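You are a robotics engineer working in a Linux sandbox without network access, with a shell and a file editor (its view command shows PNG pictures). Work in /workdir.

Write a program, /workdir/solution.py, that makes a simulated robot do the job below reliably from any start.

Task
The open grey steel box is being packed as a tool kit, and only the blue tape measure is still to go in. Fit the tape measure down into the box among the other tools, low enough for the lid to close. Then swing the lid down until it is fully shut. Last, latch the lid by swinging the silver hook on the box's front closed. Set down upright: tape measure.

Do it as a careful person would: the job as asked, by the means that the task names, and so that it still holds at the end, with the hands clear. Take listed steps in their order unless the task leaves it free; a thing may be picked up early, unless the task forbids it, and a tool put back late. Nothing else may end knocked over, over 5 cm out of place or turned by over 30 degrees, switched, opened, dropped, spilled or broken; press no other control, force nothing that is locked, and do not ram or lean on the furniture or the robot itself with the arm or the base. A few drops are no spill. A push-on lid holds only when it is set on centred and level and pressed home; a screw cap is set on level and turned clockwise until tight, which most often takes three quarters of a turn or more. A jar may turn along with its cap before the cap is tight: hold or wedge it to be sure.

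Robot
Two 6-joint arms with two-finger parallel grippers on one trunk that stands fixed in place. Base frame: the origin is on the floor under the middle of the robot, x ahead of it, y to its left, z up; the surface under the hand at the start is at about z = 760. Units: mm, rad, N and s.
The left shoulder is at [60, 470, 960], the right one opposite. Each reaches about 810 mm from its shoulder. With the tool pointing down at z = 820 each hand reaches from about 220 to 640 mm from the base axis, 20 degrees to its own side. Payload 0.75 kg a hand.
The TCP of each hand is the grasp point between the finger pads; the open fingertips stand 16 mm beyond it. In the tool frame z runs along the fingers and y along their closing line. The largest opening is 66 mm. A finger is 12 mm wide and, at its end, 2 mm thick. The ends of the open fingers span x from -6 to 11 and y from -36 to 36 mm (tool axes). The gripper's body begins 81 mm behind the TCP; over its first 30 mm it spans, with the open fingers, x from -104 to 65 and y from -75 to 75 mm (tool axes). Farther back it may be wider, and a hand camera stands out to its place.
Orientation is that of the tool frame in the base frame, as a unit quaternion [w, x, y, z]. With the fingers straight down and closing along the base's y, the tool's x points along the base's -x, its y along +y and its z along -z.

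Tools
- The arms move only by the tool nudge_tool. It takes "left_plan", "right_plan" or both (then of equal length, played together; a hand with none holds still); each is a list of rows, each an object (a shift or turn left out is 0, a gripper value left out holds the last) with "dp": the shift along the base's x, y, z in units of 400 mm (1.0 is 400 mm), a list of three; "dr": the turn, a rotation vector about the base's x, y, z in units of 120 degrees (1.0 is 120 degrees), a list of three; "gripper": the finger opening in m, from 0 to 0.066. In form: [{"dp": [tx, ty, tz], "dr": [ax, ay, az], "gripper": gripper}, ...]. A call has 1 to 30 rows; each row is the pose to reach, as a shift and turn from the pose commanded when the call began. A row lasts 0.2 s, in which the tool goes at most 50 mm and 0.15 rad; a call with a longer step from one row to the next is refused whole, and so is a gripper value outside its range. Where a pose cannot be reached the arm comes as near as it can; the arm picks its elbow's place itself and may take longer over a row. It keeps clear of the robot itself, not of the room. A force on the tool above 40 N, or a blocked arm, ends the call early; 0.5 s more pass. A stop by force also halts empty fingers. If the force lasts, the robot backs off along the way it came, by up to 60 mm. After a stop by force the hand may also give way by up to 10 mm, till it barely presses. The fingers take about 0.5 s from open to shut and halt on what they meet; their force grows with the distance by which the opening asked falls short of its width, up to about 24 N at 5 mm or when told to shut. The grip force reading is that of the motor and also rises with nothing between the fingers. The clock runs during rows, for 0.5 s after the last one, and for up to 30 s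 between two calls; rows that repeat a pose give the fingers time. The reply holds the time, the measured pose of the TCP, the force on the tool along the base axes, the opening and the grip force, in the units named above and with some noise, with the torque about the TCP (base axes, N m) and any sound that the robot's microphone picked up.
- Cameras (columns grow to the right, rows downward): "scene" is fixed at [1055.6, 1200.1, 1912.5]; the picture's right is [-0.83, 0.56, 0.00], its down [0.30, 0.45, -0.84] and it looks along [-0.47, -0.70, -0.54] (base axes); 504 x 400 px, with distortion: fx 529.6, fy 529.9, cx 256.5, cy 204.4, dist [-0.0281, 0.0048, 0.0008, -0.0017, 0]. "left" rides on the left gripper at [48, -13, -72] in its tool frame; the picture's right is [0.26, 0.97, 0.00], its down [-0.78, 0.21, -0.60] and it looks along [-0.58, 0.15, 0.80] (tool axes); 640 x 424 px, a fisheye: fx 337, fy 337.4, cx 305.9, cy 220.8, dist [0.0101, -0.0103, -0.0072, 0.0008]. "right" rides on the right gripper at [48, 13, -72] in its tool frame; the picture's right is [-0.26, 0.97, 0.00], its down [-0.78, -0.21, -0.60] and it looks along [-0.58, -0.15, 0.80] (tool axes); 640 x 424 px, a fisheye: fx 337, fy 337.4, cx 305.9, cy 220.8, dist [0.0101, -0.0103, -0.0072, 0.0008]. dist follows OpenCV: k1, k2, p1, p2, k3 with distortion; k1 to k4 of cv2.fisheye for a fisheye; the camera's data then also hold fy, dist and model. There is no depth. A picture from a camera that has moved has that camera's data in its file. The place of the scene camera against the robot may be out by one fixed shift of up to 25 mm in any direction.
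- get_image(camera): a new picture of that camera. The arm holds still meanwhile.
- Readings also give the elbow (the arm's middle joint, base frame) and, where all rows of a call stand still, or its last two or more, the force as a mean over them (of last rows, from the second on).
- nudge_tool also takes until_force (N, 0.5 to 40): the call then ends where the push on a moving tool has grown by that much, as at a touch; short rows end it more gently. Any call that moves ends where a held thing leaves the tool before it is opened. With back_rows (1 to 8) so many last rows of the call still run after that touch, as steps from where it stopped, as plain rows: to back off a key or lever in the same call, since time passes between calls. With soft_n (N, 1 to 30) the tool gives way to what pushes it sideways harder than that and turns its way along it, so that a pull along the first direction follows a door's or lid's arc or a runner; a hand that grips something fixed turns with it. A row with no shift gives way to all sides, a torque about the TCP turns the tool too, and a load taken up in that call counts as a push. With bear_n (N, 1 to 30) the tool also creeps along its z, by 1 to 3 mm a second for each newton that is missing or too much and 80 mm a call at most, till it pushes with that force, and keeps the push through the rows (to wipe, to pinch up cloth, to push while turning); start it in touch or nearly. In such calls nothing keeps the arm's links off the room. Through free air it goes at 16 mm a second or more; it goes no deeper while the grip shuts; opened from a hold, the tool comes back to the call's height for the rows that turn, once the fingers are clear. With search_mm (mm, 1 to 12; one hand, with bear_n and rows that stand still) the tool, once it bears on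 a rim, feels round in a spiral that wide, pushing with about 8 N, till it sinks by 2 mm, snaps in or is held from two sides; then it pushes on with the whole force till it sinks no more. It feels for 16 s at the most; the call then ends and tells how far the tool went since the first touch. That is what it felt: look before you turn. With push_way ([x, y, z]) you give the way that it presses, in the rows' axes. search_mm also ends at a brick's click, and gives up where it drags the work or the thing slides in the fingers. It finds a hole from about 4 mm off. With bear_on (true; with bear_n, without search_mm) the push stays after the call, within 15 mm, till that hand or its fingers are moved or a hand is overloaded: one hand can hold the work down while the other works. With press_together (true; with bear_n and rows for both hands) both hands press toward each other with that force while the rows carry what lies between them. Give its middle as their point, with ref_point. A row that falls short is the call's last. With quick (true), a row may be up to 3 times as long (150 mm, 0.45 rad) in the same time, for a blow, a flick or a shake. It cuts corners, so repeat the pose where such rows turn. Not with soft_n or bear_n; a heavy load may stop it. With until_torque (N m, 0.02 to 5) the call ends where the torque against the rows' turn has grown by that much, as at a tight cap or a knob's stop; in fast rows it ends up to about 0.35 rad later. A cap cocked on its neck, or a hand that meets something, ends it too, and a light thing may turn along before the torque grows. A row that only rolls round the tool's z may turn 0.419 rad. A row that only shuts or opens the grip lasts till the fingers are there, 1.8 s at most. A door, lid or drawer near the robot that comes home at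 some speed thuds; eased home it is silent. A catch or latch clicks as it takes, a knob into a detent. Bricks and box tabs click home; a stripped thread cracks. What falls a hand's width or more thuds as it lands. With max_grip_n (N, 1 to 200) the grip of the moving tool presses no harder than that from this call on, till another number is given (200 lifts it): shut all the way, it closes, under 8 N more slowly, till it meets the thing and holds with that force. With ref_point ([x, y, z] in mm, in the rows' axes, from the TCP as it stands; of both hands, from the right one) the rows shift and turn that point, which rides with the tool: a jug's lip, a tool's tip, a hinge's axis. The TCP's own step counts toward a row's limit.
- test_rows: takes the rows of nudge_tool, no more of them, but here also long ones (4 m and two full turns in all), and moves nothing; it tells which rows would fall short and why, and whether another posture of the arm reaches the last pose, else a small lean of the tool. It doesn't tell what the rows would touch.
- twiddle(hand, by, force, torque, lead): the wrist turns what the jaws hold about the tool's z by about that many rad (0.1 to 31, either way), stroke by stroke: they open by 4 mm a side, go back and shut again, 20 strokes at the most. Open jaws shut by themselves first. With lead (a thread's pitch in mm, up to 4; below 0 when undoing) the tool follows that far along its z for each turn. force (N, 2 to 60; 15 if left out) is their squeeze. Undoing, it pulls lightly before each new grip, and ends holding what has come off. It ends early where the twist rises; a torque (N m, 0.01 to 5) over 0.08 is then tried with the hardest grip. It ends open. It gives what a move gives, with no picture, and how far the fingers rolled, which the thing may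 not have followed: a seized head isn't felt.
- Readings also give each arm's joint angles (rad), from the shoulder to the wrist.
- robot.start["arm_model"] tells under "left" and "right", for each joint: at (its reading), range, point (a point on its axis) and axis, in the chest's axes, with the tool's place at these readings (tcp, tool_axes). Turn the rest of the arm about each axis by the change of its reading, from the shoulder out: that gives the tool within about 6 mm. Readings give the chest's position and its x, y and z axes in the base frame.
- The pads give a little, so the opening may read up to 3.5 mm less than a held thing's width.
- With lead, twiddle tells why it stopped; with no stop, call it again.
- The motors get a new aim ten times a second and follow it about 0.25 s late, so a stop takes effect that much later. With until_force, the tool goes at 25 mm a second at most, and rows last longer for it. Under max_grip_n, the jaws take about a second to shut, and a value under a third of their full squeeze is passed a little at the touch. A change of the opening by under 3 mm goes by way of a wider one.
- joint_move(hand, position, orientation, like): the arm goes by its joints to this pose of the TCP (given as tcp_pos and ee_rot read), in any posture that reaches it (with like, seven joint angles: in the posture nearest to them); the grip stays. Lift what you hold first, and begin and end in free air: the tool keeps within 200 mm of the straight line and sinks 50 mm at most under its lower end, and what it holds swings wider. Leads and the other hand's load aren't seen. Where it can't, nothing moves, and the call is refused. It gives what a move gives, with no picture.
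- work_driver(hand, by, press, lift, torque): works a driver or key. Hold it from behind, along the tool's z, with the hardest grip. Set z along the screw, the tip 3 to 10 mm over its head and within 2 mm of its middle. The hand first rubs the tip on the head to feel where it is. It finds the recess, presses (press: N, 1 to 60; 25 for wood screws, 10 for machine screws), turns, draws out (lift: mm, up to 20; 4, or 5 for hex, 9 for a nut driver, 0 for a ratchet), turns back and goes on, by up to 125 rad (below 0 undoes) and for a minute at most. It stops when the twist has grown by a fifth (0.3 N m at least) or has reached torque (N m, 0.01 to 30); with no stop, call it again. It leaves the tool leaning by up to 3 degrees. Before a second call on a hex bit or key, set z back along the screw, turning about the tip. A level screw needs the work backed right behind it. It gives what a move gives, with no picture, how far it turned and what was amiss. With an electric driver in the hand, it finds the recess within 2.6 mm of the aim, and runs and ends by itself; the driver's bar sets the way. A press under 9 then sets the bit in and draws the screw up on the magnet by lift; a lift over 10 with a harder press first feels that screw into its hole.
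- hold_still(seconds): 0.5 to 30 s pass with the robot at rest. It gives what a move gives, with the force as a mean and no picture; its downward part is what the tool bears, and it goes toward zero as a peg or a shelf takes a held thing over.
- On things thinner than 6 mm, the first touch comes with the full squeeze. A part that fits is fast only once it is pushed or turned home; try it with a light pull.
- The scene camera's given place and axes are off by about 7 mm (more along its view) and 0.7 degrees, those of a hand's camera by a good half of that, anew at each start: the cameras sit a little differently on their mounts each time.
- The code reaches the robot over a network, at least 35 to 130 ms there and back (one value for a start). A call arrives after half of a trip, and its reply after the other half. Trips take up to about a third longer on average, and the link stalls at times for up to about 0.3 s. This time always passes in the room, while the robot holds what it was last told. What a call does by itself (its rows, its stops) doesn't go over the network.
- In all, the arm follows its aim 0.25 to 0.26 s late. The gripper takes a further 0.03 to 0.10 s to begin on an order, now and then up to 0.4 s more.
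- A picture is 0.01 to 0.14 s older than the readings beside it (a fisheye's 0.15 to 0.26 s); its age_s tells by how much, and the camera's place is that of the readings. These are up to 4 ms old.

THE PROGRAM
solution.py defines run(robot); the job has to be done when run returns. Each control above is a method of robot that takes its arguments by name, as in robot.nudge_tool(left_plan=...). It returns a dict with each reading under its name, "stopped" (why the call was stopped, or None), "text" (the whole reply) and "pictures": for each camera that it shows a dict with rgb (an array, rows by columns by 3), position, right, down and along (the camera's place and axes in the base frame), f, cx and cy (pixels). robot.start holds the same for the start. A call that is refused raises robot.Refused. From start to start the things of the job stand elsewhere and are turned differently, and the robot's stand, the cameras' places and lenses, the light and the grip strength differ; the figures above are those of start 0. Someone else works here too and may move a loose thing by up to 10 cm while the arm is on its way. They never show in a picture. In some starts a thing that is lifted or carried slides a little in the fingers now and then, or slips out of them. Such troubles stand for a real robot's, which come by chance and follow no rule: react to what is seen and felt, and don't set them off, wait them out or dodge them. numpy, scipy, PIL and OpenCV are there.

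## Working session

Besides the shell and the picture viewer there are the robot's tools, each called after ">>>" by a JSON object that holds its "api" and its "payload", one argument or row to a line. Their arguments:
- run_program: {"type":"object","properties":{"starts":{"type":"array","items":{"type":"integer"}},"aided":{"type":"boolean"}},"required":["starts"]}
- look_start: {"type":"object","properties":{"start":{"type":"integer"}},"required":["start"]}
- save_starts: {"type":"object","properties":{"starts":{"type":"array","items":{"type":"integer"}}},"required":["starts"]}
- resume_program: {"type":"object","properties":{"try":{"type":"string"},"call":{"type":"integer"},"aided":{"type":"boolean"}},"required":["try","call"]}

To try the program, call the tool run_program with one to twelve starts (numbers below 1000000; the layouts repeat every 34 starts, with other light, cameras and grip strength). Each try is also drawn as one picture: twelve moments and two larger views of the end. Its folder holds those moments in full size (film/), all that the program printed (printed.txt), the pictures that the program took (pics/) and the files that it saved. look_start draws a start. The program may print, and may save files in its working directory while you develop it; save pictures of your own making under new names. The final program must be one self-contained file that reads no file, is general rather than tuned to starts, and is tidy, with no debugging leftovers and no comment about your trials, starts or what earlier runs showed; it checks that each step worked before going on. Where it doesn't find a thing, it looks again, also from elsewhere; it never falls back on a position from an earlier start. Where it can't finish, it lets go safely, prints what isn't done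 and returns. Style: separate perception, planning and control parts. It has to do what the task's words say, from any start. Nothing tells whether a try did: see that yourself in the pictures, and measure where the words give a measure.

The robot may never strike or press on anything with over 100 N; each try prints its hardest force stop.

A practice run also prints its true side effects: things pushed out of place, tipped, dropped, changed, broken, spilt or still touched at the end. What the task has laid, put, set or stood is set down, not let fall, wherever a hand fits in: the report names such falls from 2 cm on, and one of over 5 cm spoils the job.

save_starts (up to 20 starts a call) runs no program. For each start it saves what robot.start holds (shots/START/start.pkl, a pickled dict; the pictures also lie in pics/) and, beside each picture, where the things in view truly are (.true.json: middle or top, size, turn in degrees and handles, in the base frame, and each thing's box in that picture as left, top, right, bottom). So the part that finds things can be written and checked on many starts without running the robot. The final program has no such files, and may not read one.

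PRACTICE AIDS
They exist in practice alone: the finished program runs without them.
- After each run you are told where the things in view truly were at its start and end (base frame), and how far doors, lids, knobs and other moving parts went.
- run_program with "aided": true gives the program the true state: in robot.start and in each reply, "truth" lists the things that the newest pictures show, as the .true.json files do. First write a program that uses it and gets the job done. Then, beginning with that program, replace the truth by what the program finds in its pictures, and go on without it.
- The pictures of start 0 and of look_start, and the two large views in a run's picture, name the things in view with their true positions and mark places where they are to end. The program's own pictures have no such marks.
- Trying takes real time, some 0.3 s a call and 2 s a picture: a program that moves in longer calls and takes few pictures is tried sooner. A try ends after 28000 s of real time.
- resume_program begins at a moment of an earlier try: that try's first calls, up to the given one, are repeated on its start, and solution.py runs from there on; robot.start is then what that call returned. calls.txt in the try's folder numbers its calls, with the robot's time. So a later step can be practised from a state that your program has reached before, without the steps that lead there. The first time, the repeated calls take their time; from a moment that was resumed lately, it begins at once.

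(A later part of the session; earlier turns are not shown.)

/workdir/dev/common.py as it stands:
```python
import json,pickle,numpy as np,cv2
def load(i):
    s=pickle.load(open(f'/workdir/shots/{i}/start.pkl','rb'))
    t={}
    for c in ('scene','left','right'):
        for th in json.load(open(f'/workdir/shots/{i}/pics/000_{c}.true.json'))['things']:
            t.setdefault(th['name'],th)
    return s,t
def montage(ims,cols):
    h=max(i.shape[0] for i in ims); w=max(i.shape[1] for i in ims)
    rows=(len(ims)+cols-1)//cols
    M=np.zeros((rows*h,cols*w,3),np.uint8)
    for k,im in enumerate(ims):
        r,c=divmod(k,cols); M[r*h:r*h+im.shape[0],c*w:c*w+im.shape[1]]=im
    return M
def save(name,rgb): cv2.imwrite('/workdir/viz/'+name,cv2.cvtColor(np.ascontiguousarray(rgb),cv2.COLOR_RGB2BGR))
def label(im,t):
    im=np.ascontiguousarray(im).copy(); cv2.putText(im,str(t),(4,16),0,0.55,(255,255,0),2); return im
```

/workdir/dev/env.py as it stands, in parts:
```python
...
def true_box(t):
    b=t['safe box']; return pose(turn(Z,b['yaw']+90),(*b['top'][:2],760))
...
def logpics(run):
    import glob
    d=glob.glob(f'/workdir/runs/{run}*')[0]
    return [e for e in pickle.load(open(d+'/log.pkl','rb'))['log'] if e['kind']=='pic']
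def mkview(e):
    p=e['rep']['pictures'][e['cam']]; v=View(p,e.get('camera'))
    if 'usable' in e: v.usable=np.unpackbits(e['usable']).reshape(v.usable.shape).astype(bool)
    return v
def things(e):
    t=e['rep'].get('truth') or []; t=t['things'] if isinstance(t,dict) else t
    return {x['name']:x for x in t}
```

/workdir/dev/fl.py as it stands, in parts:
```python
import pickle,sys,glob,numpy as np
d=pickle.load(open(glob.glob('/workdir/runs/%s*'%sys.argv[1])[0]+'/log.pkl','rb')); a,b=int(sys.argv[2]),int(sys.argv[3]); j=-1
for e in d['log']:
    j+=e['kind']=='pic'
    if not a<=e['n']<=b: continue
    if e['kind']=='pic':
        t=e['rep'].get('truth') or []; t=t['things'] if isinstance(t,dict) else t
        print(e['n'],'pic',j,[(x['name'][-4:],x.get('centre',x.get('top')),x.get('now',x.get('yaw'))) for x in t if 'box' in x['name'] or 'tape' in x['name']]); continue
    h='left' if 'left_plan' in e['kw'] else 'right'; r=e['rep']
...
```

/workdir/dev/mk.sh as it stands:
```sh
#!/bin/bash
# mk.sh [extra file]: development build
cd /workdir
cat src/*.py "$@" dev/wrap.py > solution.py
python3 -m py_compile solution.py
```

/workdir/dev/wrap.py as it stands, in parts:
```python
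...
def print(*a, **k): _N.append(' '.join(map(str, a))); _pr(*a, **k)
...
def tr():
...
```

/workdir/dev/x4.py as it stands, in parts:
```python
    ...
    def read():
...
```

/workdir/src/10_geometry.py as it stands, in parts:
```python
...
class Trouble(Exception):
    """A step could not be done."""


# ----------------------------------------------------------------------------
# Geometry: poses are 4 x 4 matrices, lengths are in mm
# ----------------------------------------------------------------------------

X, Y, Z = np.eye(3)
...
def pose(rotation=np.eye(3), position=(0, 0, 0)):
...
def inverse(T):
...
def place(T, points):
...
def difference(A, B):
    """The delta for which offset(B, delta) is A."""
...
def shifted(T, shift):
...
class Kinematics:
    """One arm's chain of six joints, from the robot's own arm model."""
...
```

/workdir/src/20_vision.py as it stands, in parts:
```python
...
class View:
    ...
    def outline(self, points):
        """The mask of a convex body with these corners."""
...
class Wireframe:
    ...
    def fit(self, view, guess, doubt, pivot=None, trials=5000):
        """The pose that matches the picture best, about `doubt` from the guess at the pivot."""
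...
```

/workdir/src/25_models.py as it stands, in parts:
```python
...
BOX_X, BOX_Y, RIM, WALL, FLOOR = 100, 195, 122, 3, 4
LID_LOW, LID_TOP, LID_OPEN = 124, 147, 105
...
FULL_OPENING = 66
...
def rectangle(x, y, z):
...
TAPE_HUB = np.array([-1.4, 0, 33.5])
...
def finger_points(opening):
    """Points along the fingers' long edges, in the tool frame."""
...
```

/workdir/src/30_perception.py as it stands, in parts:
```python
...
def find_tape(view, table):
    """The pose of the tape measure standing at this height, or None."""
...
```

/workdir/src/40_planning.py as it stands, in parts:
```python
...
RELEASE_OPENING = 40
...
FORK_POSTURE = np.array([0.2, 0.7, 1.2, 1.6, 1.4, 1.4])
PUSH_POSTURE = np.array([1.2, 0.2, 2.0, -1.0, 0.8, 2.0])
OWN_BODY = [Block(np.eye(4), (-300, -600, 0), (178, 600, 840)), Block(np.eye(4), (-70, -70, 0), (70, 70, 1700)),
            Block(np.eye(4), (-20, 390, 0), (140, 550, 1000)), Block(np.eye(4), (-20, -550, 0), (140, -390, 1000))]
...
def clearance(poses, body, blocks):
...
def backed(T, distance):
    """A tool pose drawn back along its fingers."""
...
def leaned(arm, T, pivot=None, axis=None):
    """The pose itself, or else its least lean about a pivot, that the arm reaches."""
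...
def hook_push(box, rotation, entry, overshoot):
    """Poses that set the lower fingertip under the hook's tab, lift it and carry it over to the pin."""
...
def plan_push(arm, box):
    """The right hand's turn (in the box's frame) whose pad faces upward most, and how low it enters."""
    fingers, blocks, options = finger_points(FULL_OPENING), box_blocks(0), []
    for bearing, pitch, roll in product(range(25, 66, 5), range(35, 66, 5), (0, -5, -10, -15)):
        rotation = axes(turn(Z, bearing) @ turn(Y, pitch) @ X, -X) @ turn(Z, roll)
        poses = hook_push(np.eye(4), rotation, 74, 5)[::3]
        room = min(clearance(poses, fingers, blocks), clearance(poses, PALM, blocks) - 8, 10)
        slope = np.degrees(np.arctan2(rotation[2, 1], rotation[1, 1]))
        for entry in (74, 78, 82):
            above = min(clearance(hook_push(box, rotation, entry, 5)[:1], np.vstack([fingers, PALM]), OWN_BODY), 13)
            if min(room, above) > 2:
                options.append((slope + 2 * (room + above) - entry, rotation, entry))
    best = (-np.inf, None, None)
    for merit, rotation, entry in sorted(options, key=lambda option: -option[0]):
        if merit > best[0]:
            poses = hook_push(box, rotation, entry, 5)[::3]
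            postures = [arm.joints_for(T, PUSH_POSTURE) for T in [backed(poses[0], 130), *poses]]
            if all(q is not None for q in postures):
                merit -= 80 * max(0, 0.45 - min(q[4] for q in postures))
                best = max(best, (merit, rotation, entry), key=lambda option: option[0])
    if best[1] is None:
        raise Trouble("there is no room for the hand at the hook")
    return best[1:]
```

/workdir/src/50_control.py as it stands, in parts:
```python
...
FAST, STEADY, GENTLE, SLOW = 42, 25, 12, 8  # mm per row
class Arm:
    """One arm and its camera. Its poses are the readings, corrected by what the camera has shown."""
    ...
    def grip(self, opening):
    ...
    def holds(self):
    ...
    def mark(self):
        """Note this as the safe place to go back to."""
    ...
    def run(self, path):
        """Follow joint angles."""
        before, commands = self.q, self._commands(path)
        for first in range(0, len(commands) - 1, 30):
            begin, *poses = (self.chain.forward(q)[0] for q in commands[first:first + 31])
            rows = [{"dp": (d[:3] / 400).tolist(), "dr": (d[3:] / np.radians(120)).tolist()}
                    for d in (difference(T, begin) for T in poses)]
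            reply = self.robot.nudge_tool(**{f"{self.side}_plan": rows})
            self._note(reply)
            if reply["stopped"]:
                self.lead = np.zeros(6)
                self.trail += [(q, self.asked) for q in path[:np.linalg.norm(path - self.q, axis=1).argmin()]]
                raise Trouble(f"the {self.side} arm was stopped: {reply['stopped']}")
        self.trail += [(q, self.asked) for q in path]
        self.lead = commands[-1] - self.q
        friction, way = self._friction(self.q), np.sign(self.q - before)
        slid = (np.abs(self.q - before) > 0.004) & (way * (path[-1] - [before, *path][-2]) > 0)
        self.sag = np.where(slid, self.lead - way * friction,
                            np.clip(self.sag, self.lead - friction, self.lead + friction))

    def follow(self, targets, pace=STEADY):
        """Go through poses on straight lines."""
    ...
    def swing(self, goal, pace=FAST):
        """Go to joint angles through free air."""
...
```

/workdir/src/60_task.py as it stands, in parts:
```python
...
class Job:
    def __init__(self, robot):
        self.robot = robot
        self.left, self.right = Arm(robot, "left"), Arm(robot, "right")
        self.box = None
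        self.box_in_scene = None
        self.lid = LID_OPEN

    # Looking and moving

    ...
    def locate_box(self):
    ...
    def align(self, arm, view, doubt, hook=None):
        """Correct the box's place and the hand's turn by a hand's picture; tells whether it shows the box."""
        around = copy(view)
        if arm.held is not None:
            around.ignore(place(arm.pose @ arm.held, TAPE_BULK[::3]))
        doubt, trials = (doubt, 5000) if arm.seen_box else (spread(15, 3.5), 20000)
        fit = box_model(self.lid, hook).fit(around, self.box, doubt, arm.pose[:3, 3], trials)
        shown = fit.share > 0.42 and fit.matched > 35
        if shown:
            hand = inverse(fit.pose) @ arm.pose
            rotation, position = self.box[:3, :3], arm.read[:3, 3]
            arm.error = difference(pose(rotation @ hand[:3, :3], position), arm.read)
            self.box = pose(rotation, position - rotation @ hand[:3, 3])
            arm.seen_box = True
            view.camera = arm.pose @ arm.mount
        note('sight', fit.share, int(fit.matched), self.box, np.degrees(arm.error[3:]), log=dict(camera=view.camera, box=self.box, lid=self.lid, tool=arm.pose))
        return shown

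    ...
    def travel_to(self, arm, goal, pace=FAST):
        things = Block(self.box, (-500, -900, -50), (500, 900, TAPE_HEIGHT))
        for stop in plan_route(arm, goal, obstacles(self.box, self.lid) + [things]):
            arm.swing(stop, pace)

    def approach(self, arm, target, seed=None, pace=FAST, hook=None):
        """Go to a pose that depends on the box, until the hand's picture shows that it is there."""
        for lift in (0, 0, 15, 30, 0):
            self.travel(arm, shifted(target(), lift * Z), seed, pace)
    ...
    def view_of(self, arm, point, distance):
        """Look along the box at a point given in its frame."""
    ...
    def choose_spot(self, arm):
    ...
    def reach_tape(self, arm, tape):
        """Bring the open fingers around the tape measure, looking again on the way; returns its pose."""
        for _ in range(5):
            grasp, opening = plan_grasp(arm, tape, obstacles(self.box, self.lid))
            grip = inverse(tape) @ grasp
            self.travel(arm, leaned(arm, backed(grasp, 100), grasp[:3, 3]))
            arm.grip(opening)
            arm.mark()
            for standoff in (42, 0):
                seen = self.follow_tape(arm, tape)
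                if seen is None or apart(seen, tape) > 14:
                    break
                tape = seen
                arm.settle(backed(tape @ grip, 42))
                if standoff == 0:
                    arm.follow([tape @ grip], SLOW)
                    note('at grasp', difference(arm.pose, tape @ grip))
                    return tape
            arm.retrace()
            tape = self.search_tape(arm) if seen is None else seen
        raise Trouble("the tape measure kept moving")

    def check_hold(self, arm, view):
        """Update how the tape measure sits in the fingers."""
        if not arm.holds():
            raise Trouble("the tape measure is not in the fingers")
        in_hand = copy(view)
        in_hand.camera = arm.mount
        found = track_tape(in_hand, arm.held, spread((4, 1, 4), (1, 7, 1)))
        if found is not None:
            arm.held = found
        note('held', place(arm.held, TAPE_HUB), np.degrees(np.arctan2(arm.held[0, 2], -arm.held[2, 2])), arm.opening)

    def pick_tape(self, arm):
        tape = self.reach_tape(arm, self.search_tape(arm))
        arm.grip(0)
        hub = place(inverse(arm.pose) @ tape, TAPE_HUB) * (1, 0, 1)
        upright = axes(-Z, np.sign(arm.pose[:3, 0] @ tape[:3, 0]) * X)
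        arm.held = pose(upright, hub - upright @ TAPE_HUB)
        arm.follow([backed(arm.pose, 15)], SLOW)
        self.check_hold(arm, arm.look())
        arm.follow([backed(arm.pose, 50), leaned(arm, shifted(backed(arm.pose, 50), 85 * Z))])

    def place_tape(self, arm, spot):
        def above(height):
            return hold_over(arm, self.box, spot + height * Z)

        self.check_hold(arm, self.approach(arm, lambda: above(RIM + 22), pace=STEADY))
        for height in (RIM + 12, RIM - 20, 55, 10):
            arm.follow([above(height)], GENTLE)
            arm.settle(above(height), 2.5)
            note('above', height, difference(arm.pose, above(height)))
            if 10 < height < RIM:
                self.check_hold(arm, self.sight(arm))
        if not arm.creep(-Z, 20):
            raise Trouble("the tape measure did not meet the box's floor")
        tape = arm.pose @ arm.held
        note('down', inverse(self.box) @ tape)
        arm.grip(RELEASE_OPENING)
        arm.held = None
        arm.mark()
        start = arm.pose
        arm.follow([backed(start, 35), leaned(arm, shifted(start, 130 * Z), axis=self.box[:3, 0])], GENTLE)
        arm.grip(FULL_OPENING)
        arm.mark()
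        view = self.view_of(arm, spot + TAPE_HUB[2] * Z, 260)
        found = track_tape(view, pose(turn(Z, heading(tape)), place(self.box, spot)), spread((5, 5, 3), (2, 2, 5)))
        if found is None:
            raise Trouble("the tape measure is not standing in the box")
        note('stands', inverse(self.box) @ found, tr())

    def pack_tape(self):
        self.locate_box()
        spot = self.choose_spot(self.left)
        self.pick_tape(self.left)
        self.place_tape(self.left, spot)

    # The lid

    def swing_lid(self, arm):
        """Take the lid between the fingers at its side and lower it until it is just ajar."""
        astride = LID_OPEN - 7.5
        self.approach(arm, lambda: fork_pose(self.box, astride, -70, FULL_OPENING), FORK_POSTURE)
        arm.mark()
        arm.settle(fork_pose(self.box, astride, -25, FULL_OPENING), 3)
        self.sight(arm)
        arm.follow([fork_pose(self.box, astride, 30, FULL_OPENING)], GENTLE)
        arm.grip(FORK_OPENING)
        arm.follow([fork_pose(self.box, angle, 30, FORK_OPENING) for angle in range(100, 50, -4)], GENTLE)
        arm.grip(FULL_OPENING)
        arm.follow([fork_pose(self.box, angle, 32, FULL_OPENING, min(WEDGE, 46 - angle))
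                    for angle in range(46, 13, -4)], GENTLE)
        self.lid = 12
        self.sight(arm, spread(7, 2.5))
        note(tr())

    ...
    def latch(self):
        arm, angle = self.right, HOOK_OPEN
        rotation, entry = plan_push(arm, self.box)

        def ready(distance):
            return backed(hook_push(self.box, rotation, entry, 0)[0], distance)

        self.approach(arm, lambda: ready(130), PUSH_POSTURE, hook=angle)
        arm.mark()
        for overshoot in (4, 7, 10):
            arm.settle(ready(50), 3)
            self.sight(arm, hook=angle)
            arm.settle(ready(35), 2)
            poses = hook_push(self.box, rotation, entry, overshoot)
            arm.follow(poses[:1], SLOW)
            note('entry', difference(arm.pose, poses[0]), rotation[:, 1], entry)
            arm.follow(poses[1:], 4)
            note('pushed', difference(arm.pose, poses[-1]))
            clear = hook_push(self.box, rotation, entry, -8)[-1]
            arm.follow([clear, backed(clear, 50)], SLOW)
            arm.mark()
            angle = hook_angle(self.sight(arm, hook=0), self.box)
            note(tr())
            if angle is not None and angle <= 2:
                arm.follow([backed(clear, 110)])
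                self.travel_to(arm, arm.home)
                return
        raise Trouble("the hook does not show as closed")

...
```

View /workdir/runs/016_start25/film.png

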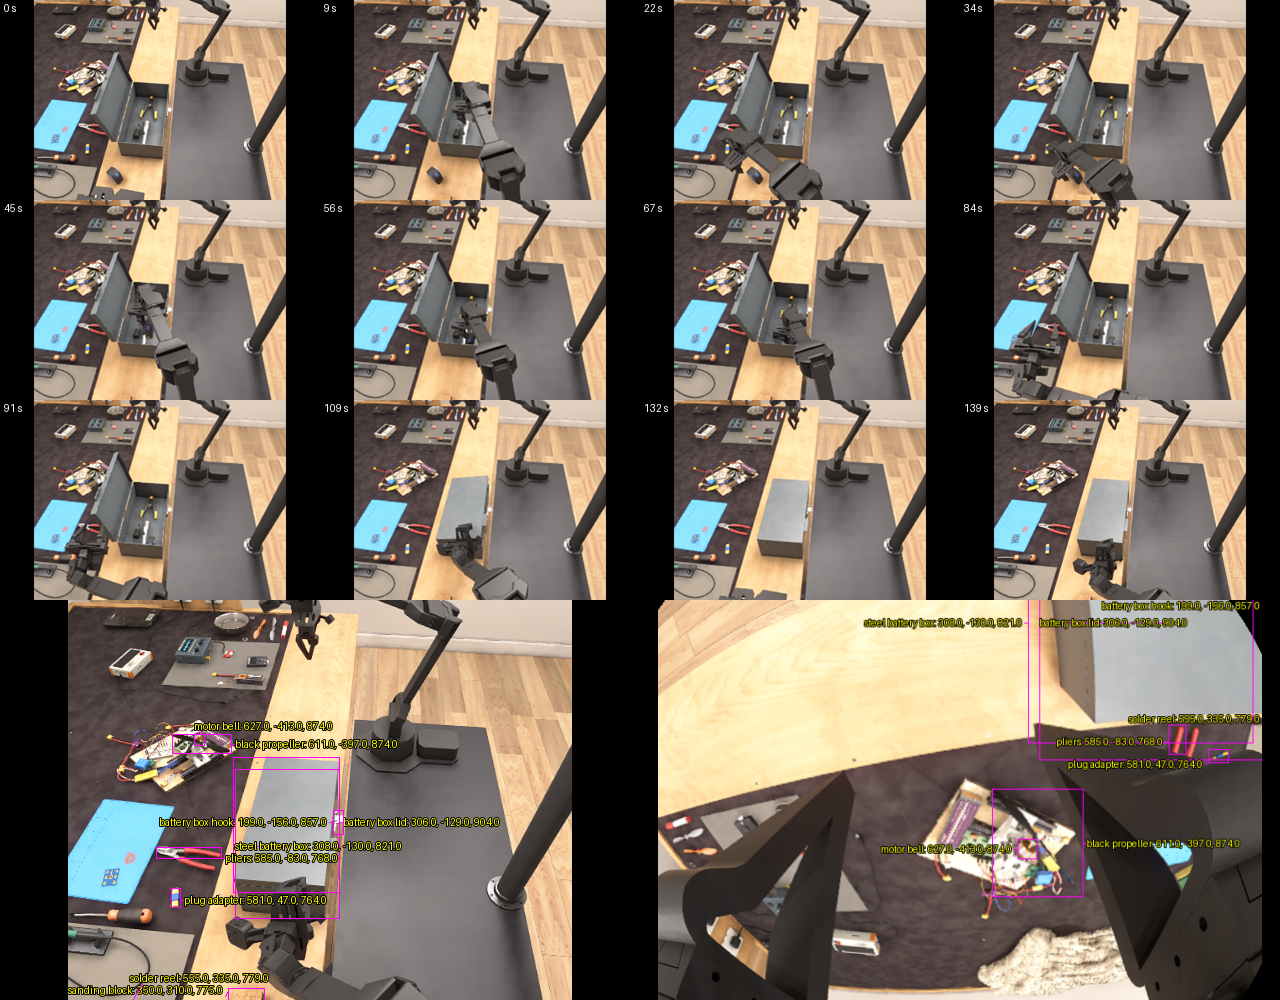

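```bash
cd /workdir; python3 - <<'E'
def sub(p,a,b,n=1):
    s=open(p).read(); assert a in s,(p,a); open(p,'w').write(s.replace(a,b,n))
sub('src/10_geometry.py','''be done."""

''','''be done."""


class Lost(Trouble):
    """The tape measure is no longer in the fingers."""

''')
p='src/50_control.py'
sub(p,'''                raise Trouble(f"the {self.side} arm was stopped''','''                if "left the tool" in reply["stopped"]:
                    raise Lost("the tape measure slipped out of the fingers")
                raise Trouble(f"the {self.side} arm was stopped''')
p='src/40_planning.py'
sub(p,'''            if min(room, above) > 2:
                options.append((slope + 2 * (room + above) - entry, rotation, entry))''','''            if room > 4 and above > -3:
                options.append((slope + 2 * (room + above) - entry, rotation, entry))''')
sub(p,'''merit -= 80 * max(0, 0.45 - min(q[4] for q in postures))''','''merit -= 80 * max(max(0.45 - q[4], 0) + max(q[5] - 2.6, 0) for q in postures)''')
p='src/60_task.py'
sub(p,'''        self.lid = LID_OPEN

''','''        self.box_surveyed = False
        self.lid = LID_OPEN

''')
sub(p,'''            rotation, position = self.box[:3, :3], arm.read[:3, 3]
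            arm.error = difference(pose(rotation @ hand[:3, :3], position), arm.read)
            self.box = pose(rotation, position - rotation @ hand[:3, 3])
''','''            if not self.box_surveyed:
                self.box = shifted(self.box, arm.read[:3, 3] - place(self.box, hand[:3, 3]))
            arm.error = difference(self.box @ hand, arm.read)
''')
sub(p,"note('sight', fit.share, int(fit.matched), self.box, np.degrees(arm.error[3:]),","note('sight', fit.share, int(fit.matched), self.box, arm.error,")
sub(p,'''            arm.swing(stop, pace)

''','''            arm.swing(stop, pace)
        if arm.held is None:
            arm.mark()

''')
sub(p,'''            arm.grip(opening)
            arm.mark()
''','''            arm.grip(opening)
''')
sub(p,'''FULL_OPENING), FORK_POSTURE)
        arm.mark()
''','''FULL_OPENING), FORK_POSTURE)
''')
sub(p,'''PUSH_POSTURE, hook=angle)
        arm.mark()
''','''PUSH_POSTURE, hook=angle)
''')
sub(p,'''raise Trouble("the tape measure is not in the fingers")''','''raise Lost("the tape measure is not in the fingers")''')
s=open(p).read(); a=s.index("        arm.grip(RELEASE_OPENING)"); b=s.index("    # The lid")
s=s[:a]+'''        if not arm.holds():
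            raise Lost("the tape measure is not in the fingers")
        arm.grip(RELEASE_OPENING)

    def rise(self, arm):
        """Take the empty hand up until it is clear of the box."""
        arm.held = None
        start = arm.pose
        lift = max(self.box[2, 3] + RIM + 60 - start[2, 3], 0)
        arm.mark()
        if lift > 35:
            arm.follow([backed(start, 35), leaned(arm, shifted(start, lift * Z), axis=self.box[:3, 0])], GENTLE)
        arm.grip(FULL_OPENING)
        arm.mark()

    def stands_in_box(self, arm, spot):
        for distance in (260, 330):
            view = self.view_of(arm, spot + TAPE_HUB[2] * Z, distance)
            inside = copy(view)
            inside.usable = view.usable & view.outline(place(self.box, [edge.a for edge in rectangle(BOX_X, BOX_Y, RIM)]))
            found = find_tape(inside, self.box[2, 3] + FLOOR)
            if found is not None:
                note('stands', inverse(self.box) @ found, tr())
                return True
        return False

    def pack_tape(self):
        arm = self.left
        self.locate_box()
        spot = self.choose_spot(arm)
        for _ in range(6):
            try:
                self.pick_tape(arm)
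                self.place_tape(arm, spot)
            except Lost as mishap:
                print(f"Looking again: {mishap}.")
            over_box = (np.abs(place(inverse(self.box), arm.pose[:3, 3])[:2]) < (BOX_X + 40, BOX_Y + 20)).all()
            self.rise(arm)
            if over_box and self.stands_in_box(arm, spot):
                self.box_surveyed = True
                return
        raise Trouble("the tape measure kept slipping")

'''+s[b:]
open(p,'w').write(s)
E
cd dev; cat > t21.py <<'E'
from env import *
def note(*a,**k): print('   ',*[round(x,2) if isinstance(x,float) else x if not isinstance(x,np.ndarray) else x[:3,3] for x in a])
for s in (25,28,5):
  P=logpics('016_start%d'%s)
  for k,e in enumerate(P):
    if e['cam']=='left' and e.get('opening',0)>60 and 'box' in e and e['tool'][2,2]<-.8:
        th=things(e); tp=th.get('tape measure'); box=e['box']; v=mkview(e)
        v.usable=v.usable&v.outline(place(box,[ed.a for ed in rectangle(BOX_X,BOX_Y,RIM)]))
        print(s,k,tp and tp['centre']); find_tape(v,box[2,3]+FLOOR)
class A:
    def __init__(s): st,t=load(0); s.chain=Kinematics(st['arm_model']['right'],pose(position=st['chest position'])); s.error=np.zeros(6)
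    joints_for=Arm.joints_for
a=A()
for k in (0,2,5,6,14,23,25,28,30):
    box=true_box(load(k)[1]); t=time.time(); R,en=plan_push(a,box); Ts=hook_push(box,R,en,5)
    print(k,round(time.time()-t,1),R[:,2],R[:,1],en,round(clearance(Ts,finger_points(66),OWN_BODY)),a.joints_for(Ts[0],PUSH_POSTURE))
E
python3 t21.py
```

```text
25 2 [410.0, 176.0, 793.0]
25 3 [410.0, 176.0, 793.0]
25 4 [410.0, 176.0, 793.0]
25 5 [410.0, 176.0, 793.0]
25 11 [269.0, 8.0, 797.0]
28 2 [284.0, 396.0, 793.0]
28 3 [284.0, 396.0, 793.0]
28 4 [284.0, 396.0, 793.0]
28 5 [284.0, 396.0, 793.0]
28 11 [295.0, 190.0, 797.0]
5 2 [269.0, 131.0, 793.0]
5 3 [269.0, 131.0, 793.0]
5 11 [334.0, 12.0, 797.0]
0 5.3 [ 0.58  0.41 -0.71] [0.   0.87 0.5 ] 74 62 [ 1.26  0.42  1.91 -1.28  0.46  2.52]
2 5.1 [ 0.66  0.38 -0.64] [-0.07  0.89  0.46] 74 100 [ 1.19  0.49  1.85 -1.47  0.5   2.57]
5 7.7 [ 0.53  0.37 -0.77] [0.   0.9  0.43] 74 26 [ 1.29  0.16  2.3  -1.33  0.43  2.6 ]
6 6.0 [ 0.49  0.41 -0.77] [-0.08  0.9   0.44] 82 13 [ 1.42  0.1   2.35 -1.3   0.45  2.59]
14 9.3 [ 0.56  0.32 -0.77] [0.   0.92 0.39] 74 51 [ 1.14  0.06  2.45 -1.55  0.34  2.63]
23 4.2 [ 0.54  0.45 -0.71] [0.   0.84 0.54] 74 36 [ 1.34  0.49  1.77 -1.16  0.48  2.47]
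25 7.4 [ 0.44  0.37 -0.82] [0.   0.91 0.41] 78 3 [ 1.42  0.02  2.43 -1.09  0.44  2.47]
28 1.8 [ 0.29  0.5  -0.82] [0.   0.86 0.52] 82 12 [ 1.4   0.48  1.66 -0.54  0.5   1.98]
30 7.7 [ 0.56  0.32 -0.77] [-0.07  0.94  0.34] 74 19 [ 1.33  0.04  2.5  -1.48  0.43  2.61]
```

```bash
cd /workdir/dev; sed -i 's/^def note(\*a,\*\*k): print/import env\ndef note(*a,**k): print/; s/^for s in (25,28,5):/env.note=note\nfor s in (25,28,5):/; /^class A/,$d' t21.py; python3 t21.py; cd ..; dev/mk.sh
```

```text
25 2 [410.0, 176.0, 793.0]
    find_tape None 0
25 3 [410.0, 176.0, 793.0]
    find_tape None 0
25 4 [410.0, 176.0, 793.0]
    find_tape None 0
25 5 [410.0, 176.0, 793.0]
    find_tape None 0
25 11 [269.0, 8.0, 797.0]
    find_tape [275.88  10.96 766.47] 0.32
28 2 [284.0, 396.0, 793.0]
    find_tape None 0
28 3 [284.0, 396.0, 793.0]
    find_tape None 0
28 4 [284.0, 396.0, 793.0]
    find_tape None 0
28 5 [284.0, 396.0, 793.0]
    find_tape None 0
28 11 [295.0, 190.0, 797.0]
    find_tape [291.13 195.49 768.15] 0.29
5 2 [269.0, 131.0, 793.0]
    find_tape None 0
5 3 [269.0, 131.0, 793.0]
    find_tape None 0
5 11 [334.0, 12.0, 797.0]
    find_tape [334.68  17.25 767.71] 0.36
```

>>> {"api": "run_program", "payload": {
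  "starts": [0,25,28,5,1,2,6,14],
  "aided": true
}}

```text
start 0: the program ran to its end; ended at 189 s after 96 calls; force stops 0; side effects: none; picture: runs/017_start0/film.png
truly, at the start (base frame, mm): tape measure middle [352.0, 261.0, 793.0], turned 120.0 degrees; safe box top [420.0, 0.0, 764.0], turned -90.0 degrees; battery box lid middle [568.0, 1.0, 980.0], turned to 105.0 degrees (shut 0.0, open 105.0); battery box hook middle [311.0, -26.0, 857.0], turned to 70.0 degrees (shut 0.0, open 70.0); sanding block middle [400.0, 410.0, 775.0], turned -90.0 degrees
truly, at the end (base frame, mm): battery box lid middle [419.0, 3.0, 904.0], turned to -0.0 degrees (shut 0.0, open 105.0); battery box hook middle [312.0, -6.0, 880.0], turned to 0.0 degrees (shut 0.0, open 70.0); sanding block middle [400.0, 410.0, 775.0], turned -90.0 degrees
truly, parts that move: battery box lid turns from 0 (shut) to 105 (open) degrees: 105 at the start, -0 to 105 on the way, -0 at the end; battery box hook turns from 0 (shut) to 70 (open) degrees: 70 at the start, -0 to 70 on the way, 0 at the end
  [21] time_s: 40.1 stopped in row 8 (left hand): the held thing left the tool; the commanded pose is now the measured one
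Looking again: the tape measure slipped out of the fingers.
  [79] time_s: 144.1 heard: thud
The tape measure stands in the box, the lid is shut and the hook is closed.

start 25: the program ran to its end; ended at 174 s after 83 calls; force stops 0; side effects: none; picture: runs/017_start25/film.png
truly, at the start (base frame, mm): tape measure middle [410.0, 176.0, 793.0], turned 148.0 degrees; safe box top [308.0, -130.0, 764.0], turned -90.0 degrees; battery box lid middle [456.0, -129.0, 980.0], turned to 105.0 degrees (shut 0.0, open 105.0); battery box hook middle [199.0, -156.0, 857.0], turned to 70.0 degrees (shut 0.0, open 70.0); sanding block middle [350.0, 310.0, 775.0], turned -90.0 degrees; black propeller middle [611.0, -397.0, 874.0], turned -134.0 degrees; motor bell middle [627.0, -413.0, 874.0], turned to 0.0 degrees (shut 0.0, open 360.0); spring clamp middle [330.0, -236.0, 776.0], turned -90.0 degrees
truly, at the end (base frame, mm): battery box lid middle [308.0, -126.0, 904.0], turned to -0.0 degrees (shut 0.0, open 105.0); battery box hook middle [201.0, -134.0, 880.0], turned to 0.0 degrees (shut 0.0, open 70.0); black propeller middle [611.0, -397.0, 874.0], turned -134.0 degrees; sanding block middle [350.0, 310.0, 775.0], turned -90.0 degrees; motor bell middle [627.0, -413.0, 874.0], turned to 0.0 degrees (shut 0.0, open 360.0)
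truly, parts that move: battery box lid turns from 0 (shut) to 105 (open) degrees: 105 at the start, -0 to 105 on the way, -0 at the end; battery box hook turns from 0 (shut) to 70 (open) degrees: 70 at the start, -0 to 70 on the way, 0 at the end; motor bell turns from 0 (shut) to 360 (open) degrees: 0 at the start, 0 to 0 on the way, 0 at the end
  [67] time_s: 127.6 heard: thud
The tape measure stands in the box, the lid is shut and the hook is closed.

start 28: the program ran to its end; ended at 73 s after 35 calls; force stops 0; side effects: tape measure tipped; sanding block was pushed out of place; tape measure was dropped, not set down; tape measure was let fall 13 cm into its place; picture: runs/017_start28/film.png
truly, at the start (base frame, mm): tape measure middle [284.0, 396.0, 793.0], turned 101.0 degrees; safe box top [320.0, 68.0, 764.0], turned -95.0 degrees; battery box lid middle [467.0, 57.0, 980.0], turned to 105.0 degrees (shut 0.0, open 105.0); battery box hook middle [210.0, 52.0, 857.0], turned to 70.0 degrees (shut 0.0, open 70.0); sanding block middle [350.0, 460.0, 775.0], turned -90.0 degrees
truly, at the end (base frame, mm): tape measure middle [314.0, 425.0, 776.0], turned 79.0 degrees; safe box top [320.0, 68.0, 764.0], turned -95.0 degrees; battery box lid middle [467.0, 57.0, 980.0], turned to 105.0 degrees (shut 0.0, open 105.0); battery box hook middle [210.0, 52.0, 857.0], turned to 70.0 degrees (shut 0.0, open 70.0); sanding block middle [425.0, 483.0, 775.0], turned -37.0 degrees; solder reel middle [555.0, 485.0, 779.0], turned -90.0 degrees
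truly, parts that move: battery box lid turns from 0 (shut) to 105 (open) degrees: 105 at the start, 105 to 105 on the way, 105 at the end; battery box hook turns from 0 (shut) to 70 (open) degrees: 70 at the start, 70 to 70 on the way, 70 at the end
  [21] time_s: 40.0 heard: thud
  [22] time_s: 41.1 stopped in row 2 (left hand): the held thing left the tool; the commanded pose is now the measured one
Looking again: the tape measure slipped out of the fingers.
Stopped: the tape measure was not found. Not done: standing the tape measure in the box, shutting the lid, latching the hook.

start 5: the program ran to its end; ended at 168 s after 76 calls; force stops 0; side effects: none; picture: runs/017_start5/film.png
truly, at the start (base frame, mm): tape measure middle [269.0, 131.0, 793.0], turned -172.0 degrees; safe box top [370.0, -100.0, 764.0], turned -90.0 degrees; battery box lid middle [518.0, -99.0, 980.0], turned to 105.0 degrees (shut 0.0, open 105.0); battery box hook middle [261.0, -126.0, 857.0], turned to 70.0 degrees (shut 0.0, open 70.0); sanding block middle [350.0, 310.0, 775.0], turned -90.0 degrees; black propeller middle [611.0, -397.0, 874.0], turned -134.0 degrees; motor bell middle [627.0, -413.0, 874.0], turned to 0.0 degrees (shut 0.0, open 360.0)
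truly, at the end (base frame, mm): battery box lid middle [368.0, -99.0, 904.0], turned to -0.0 degrees (shut 0.0, open 105.0); battery box hook middle [261.0, -107.0, 880.0], turned to 0.0 degrees (shut 0.0, open 70.0); black propeller middle [611.0, -397.0, 874.0], turned -134.0 degrees; sanding block middle [350.0, 310.0, 775.0], turned -90.0 degrees; motor bell middle [627.0, -413.0, 874.0], turned to 0.0 degrees (shut 0.0, open 360.0)
truly, parts that move: battery box lid turns from 0 (shut) to 105 (open) degrees: 105 at the start, -0 to 105 on the way, -0 at the end; battery box hook turns from 0 (shut) to 70 (open) degrees: 70 at the start, -0 to 70 on the way, 0 at the end; motor bell turns from 0 (shut) to 360 (open) degrees: 0 at the start, 0 to 0 on the way, 0 at the end
  [60] time_s: 121.8 heard: thud
The tape measure stands in the box, the lid is shut and the hook is closed.

start 1: the program ran to its end; ended at 180 s after 86 calls; force stops 0; side effects: none; picture: runs/017_start1/film.png
truly, at the start (base frame, mm): tape measure middle [386.0, 187.0, 793.0], turned 1.0 degrees; safe box top [351.0, -73.0, 764.0], turned -93.0 degrees; battery box lid middle [499.0, -80.0, 980.0], turned to 105.0 degrees (shut 0.0, open 105.0); battery box hook middle [241.0, -93.0, 857.0], turned to 70.0 degrees (shut 0.0, open 70.0); sanding block middle [350.0, 310.0, 775.0], turned -90.0 degrees; black propeller middle [611.0, -397.0, 874.0], turned -134.0 degrees; motor bell middle [627.0, -413.0, 874.0], turned to 0.0 degrees (shut 0.0, open 360.0)
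truly, at the end (base frame, mm): battery box lid middle [349.0, -71.0, 904.0], turned to -0.0 degrees (shut 0.0, open 105.0); battery box hook middle [242.0, -73.0, 880.0], turned to 0.0 degrees (shut 0.0, open 70.0); sanding block middle [350.0, 310.0, 775.0], turned -90.0 degrees; black propeller middle [611.0, -397.0, 874.0], turned -134.0 degrees; motor bell middle [627.0, -413.0, 874.0], turned to 0.0 degrees (shut 0.0, open 360.0)
truly, parts that move: battery box lid turns from 0 (shut) to 105 (open) degrees: 105 at the start, -0 to 105 on the way, -0 at the end; battery box hook turns from 0 (shut) to 70 (open) degrees: 70 at the start, -0 to 70 on the way, 0 at the end; motor bell turns from 0 (shut) to 360 (open) degrees: 0 at the start, 0 to 0 on the way, 0 at the end; hot air switch slides from 0 (shut) to 10 (open) mm: 0 at the start, 0 to 0 on the way, 0 at the end
  [71] time_s: 134.6 heard: thud
The tape measure stands in the box, the lid is shut and the hook is closed.

start 2: the program ran to its end; ended at 176 s after 84 calls; force stops 0; side effects: none; picture: runs/017_start2/film.png
truly, at the start (base frame, mm): tape measure middle [533.0, 333.0, 793.0], turned -141.0 degrees; safe box top [470.0, 0.0, 764.0], turned -90.0 degrees; battery box lid middle [618.0, 1.0, 980.0], turned to 105.0 degrees (shut 0.0, open 105.0); battery box hook middle [361.0, -26.0, 857.0], turned to 70.0 degrees (shut 0.0, open 70.0); sanding block middle [450.0, 410.0, 775.0], turned -90.0 degrees
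truly, at the end (base frame, mm): battery box lid middle [468.0, 2.0, 904.0], turned to -0.0 degrees (shut 0.0, open 105.0); battery box hook middle [361.0, -7.0, 880.0], turned to 0.0 degrees (shut 0.0, open 70.0); sanding block middle [450.0, 410.0, 775.0], turned -90.0 degrees
truly, parts that move: battery box lid turns from 0 (shut) to 105 (open) degrees: 105 at the start, -0 to 105 on the way, -0 at the end; battery box hook turns from 0 (shut) to 70 (open) degrees: 70 at the start, -0 to 70 on the way, 0 at the end; hot air switch slides from 0 (shut) to 10 (open) mm: 0 at the start, 0 to 0 on the way, 0 at the end
  [66] time_s: 130.5 heard: thud
The tape measure stands in the box, the lid is shut and the hook is closed.

start 6: the program ran to its end; ended at 175 s after 80 calls; force stops 0; side effects: none; picture: runs/017_start6/film.png
truly, at the start (base frame, mm): tape measure middle [411.0, 210.0, 793.0], turned -14.0 degrees; safe box top [322.0, -93.0, 764.0], turned -89.0 degrees; battery box lid middle [470.0, -88.0, 980.0], turned to 105.0 degrees (shut 0.0, open 105.0); battery box hook middle [214.0, -121.0, 857.0], turned to 70.0 degrees (shut 0.0, open 70.0); sanding block middle [350.0, 360.0, 775.0], turned -90.0 degrees; black propeller middle [611.0, -347.0, 874.0], turned -134.0 degrees; motor bell middle [627.0, -363.0, 874.0], turned to 0.0 degrees (shut 0.0, open 360.0)
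truly, at the end (base frame, mm): battery box lid middle [320.0, -91.0, 904.0], turned to -0.0 degrees (shut 0.0, open 105.0); battery box hook middle [214.0, -102.0, 880.0], turned to 0.0 degrees (shut 0.0, open 70.0); sanding block middle [350.0, 360.0, 775.0], turned -90.0 degrees; black propeller middle [611.0, -347.0, 874.0], turned -134.0 degrees; motor bell middle [627.0, -363.0, 874.0], turned to 0.0 degrees (shut 0.0, open 360.0)
truly, parts that move: battery box lid turns from 0 (shut) to 105 (open) degrees: 105 at the start, -0 to 105 on the way, -0 at the end; battery box hook turns from 0 (shut) to 70 (open) degrees: 70 at the start, -0 to 70 on the way, 0 at the end; motor bell turns from 0 (shut) to 360 (open) degrees: 0 at the start, 0 to 0 on the way, 0 at the end
  [65] time_s: 128.6 heard: thud
The tape measure stands in the box, the lid is shut and the hook is closed.

start 14: the program ran to its end; ended at 170 s after 77 calls; force stops 0; side effects: none; picture: runs/017_start14/film.png
truly, at the start (base frame, mm): tape measure middle [330.0, 145.0, 793.0], turned -157.0 degrees; safe box top [395.0, -147.0, 764.0], turned -86.0 degrees; battery box lid middle [542.0, -135.0, 980.0], turned to 105.0 degrees (shut 0.0, open 105.0); battery box hook middle [288.0, -180.0, 857.0], turned to 70.0 degrees (shut 0.0, open 70.0); sanding block middle [400.0, 260.0, 775.0], turned -90.0 degrees
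truly, at the end (base frame, mm): battery box lid middle [393.0, -145.0, 904.0], turned to -0.0 degrees (shut 0.0, open 105.0); battery box hook middle [287.0, -161.0, 880.0], turned to 0.0 degrees (shut 0.0, open 70.0)
truly, parts that move: battery box lid turns from 0 (shut) to 105 (open) degrees: 105 at the start, -0 to 105 on the way, -0 at the end; battery box hook turns from 0 (shut) to 70 (open) degrees: 70 at the start, -0 to 70 on the way, 0 at the end; hot air switch slides from 0 (shut) to 10 (open) mm: 0 at the start, 0 to 0 on the way, 0 at the end
  [61] time_s: 124.2 heard: thud
The tape measure stands in the box, the lid is shut and the hook is closed.
```

```bash
cd /workdir; cat runs/017_start28/notes.txt | cut -c1-150; python3 dev/fl.py 017_start28 14 26 | cut -c1-200; python3 dev/fl.py 016_start28 14 22 | cut -c1-200;  python3 dev/fl.py 017_start0 17 25 | cut -c1-200
```

```text
1: box [320.3 75.7 761.1 -4.5]
3: track_box 0.59 0.59 [0.0 0.1 -0.0 -0.0 0.0 0.1]
4: sight 0.72 281 [321.2 69.5 762.2 -4.5] [0.0 0.0 0.0 1.3 -2.4 -1.7]
4: spot [-38.4 120.2 4.0] 11.59
6: sight 0.69 290 [323.1 69.8 762.2 -4.5] [0.0 0.0 0.0 3.0 -0.6 -0.7]
6: find_tape [284.8 398.2 762.1 101.1] 0.29
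6: grasp merit 11.47 66 [0.0 0.0 52.0 -0.0]
9: sight 0.77 152 [322.6 66.4 760.8 -4.5] [0.0 0.0 0.0 2.3 -1.0 -2.2]
9: track [283.0 394.0 762.7 101.7] 0.35
13: sight 0.87 34 [322.6 66.4 760.8 -4.5] [0.0 0.0 0.0 2.3 -1.0 -2.2]
13: track [283.3 396.2 763.0 102.1] 0.44
17: at grasp [-1.2 -1.1 -0.3 -0.1 0.3 -0.0]
20: track [1.1 -0.2 51.4 -0.2] 0.41
20: held [-0.2 -0.3 17.9] 0.26 31.70
  [21] time_s: 40.0 heard: thud
  [22] time_s: 41.1 stopped in row 2 (left hand): the held thing left the tool; the commanded pose is now the measured one
Looking again: the tape measure slipped out of the fingers.
25: sight 0.68 291 [324.3 67.2 763.7 -4.5] [0.0 0.0 0.0 3.2 -0.4 -0.3]
25: find_tape [300.8 428.0 763.4 80.2] 0.06
27: sight 0.65 287 [328.5 69.6 761.2 -4.5] [0.0 0.0 0.0 3.0 0.9 -0.7]
27: find_tape [320.9 441.6 761.9 -56.8] 0.04
29: sight 0.76 317 [317.4 63.6 759.2 -4.5] [0.0 0.0 0.0 2.3 -1.5 -0.5]
29: find_tape [666.4 270.5 759.2 -26.8] 0.06
31: sight 0.70 248 [327.9 65.4 757.1 -4.5] [0.0 0.0 0.0 2.7 -1.3 -1.3]
31: find_tape [319.1 408.2 757.0 0.3] 0.08
33: sight 0.60 222 [329.6 66.0 755.8 -4.5] [0.0 -0.0 0.0 3.0 1.2 -0.4]
33: find_tape [580.8 259.6 756.1 149.0] 0.10
Stopped: the tape measure was not found. Not done: standing the tape measure in the box, shutting the lid, latching the hook.
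14 l 2 30.4 [282.6, 396.5, 857.6] F [12.0, -2.8, -4.9] 65.8 
15 l 2 31.4 [284.2, 395.2, 859.2] F [-12.1, 2.4, -0.6] 65.8 
16 l 2 32.4 [284.0, 397.0, 857.5] F [2.6, 0.1, 7.0] 65.8 
17 l 7 34.4 [282.1, 395.1, 814.7] F [3.0, -0.1, 7.0] 65.8 
18 l 2 35.8 [281.8, 395.3, 814.1] F [-0.8, 0.5, 6.9] 31.7 
19 l 3 37.0 [281.2, 396.6, 827.7] F [-1.4, 0.4, -13.9] 31.7 
20 pic 6 [('sure', [282.0, 398.0, 807.0], 101.0), (' box', [320.0, 68.0, 764.0], -95.0), (' lid', [467.0, 57.0, 980.0], 105.0), ('hook', [210.0, 52.0, 857.0], 70.0), (' box', [320.0, 68.0, 821.0], -95
21 l 7 40.0 [283.7, 394.6, 962.5] F [0.3, -0.4, -9.1] 3.7 
22 l 4 41.1 [283.9, 394.8, 965.6] F [-4.1, 1.5, 0.9] 0.0 stopped in row 2 (left hand): the held thing left the tool; the commanded pose is now the measured one
23 l 2 42.5 [283.5, 394.8, 965.0] F [2.2, -1.4, 4.5] 65.7 
24 l 5 44.1 [315.9, 465.5, 1098.3] F [-10.1, 0.3, -10.3] 65.7 
25 pic 7 [('sure', [314.0, 425.0, 776.0], 79.0), (' box', [320.0, 68.0, 764.0], -95.0), (' lid', [467.0, 57.0, 980.0], 105.0), ('hook', [210.0, 52.0, 857.0], 70.0)]
26 l 5 49.3 [326.2, 601.2, 1107.5] F [-10.6, -5.5, -9.6] 65.7 
14 l 7 30.2 [284.4, 396.9, 815.9] F [3.5, -0.9, 7.2] 65.8 
15 l 2 31.4 [283.8, 396.4, 815.4] F [1.2, -0.9, 5.3] 32.0 
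16 l 3 32.6 [283.7, 397.6, 828.8] F [-1.8, -0.7, -13.9] 32.0 
17 pic 6 [('sure', [284.0, 398.0, 807.0], 101.0), (' box', [320.0, 68.0, 764.0], -95.0), (' lid', [467.0, 57.0, 980.0], 105.0), ('hook', [210.0, 52.0, 857.0], 70.0), (' box', [320.0, 68.0, 821.0], -95
18 l 8 35.6 [284.9, 397.5, 961.9] F [0.5, 1.2, -12.2] 32.0 
19 l 4 37.2 [281.4, 399.2, 1010.3] F [1.5, -1.3, -11.5] 32.0 
20 l 12 40.2 [291.6, 189.8, 961.0] F [-9.2, 11.2, -6.1] 32.0 
21 pic 7 [('sure', [295.0, 188.0, 935.0], 85.0), (' box', [320.0, 68.0, 764.0], -95.0), (' lid', [467.0, 57.0, 980.0], 105.0), ('hook', [210.0, 52.0, 857.0], 70.0), (' box', [320.0, 68.0, 821.0], -95.
22 pic 8 [('sure', [294.0, 187.0, 935.0], 85.0), (' box', [320.0, 68.0, 764.0], -95.0), (' lid', [467.0, 57.0, 980.0], 105.0), ('hook', [210.0, 52.0, 857.0], 70.0), (' box', [320.0, 68.0, 821.0], -95.
17 l 7 34.4 [349.6, 260.6, 814.0] F [1.3, -0.1, 5.3] 66.1 
18 l 2 35.6 [348.2, 261.3, 813.2] F [4.2, -2.1, 11.2] 31.7 
19 l 3 36.8 [349.2, 262.1, 826.1] F [-1.5, 0.5, -14.1] 31.7 
20 pic 6 [('sure', [351.0, 261.0, 806.0], 120.0), (' box', [420.0, 0.0, 764.0], -90.0), (' lid', [568.0, 1.0, 980.0], 105.0), ('hook', [311.0, -26.0, 857.0], 70.0), (' box', [420.0, 0.0, 821.0], -90.0
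21 l 8 40.1 [352.1, 260.6, 945.4] F [1.0, -0.1, 7.1] 0.0 stopped in row 8 (left hand): the held thing left the tool; the commanded pose is now the measured one
22 l 2 41.5 [352.0, 260.4, 944.8] F [-0.7, 0.6, 4.5] 66.2 
23 l 7 43.5 [388.4, 392.5, 1100.6] F [1.7, -2.1, -7.3] 66.2 
24 pic 7 [('sure', [351.0, 269.0, 793.0], 124.0), (' box', [420.0, 0.0, 764.0], -90.0), (' lid', [568.0, 1.0, 980.0], 105.0), ('hook', [311.0, -26.0, 857.0], 70.0)]
25 l 7 49.8 [350.1, 276.9, 920.7] F [1.1, -0.1, 5.1] 66.2 
```

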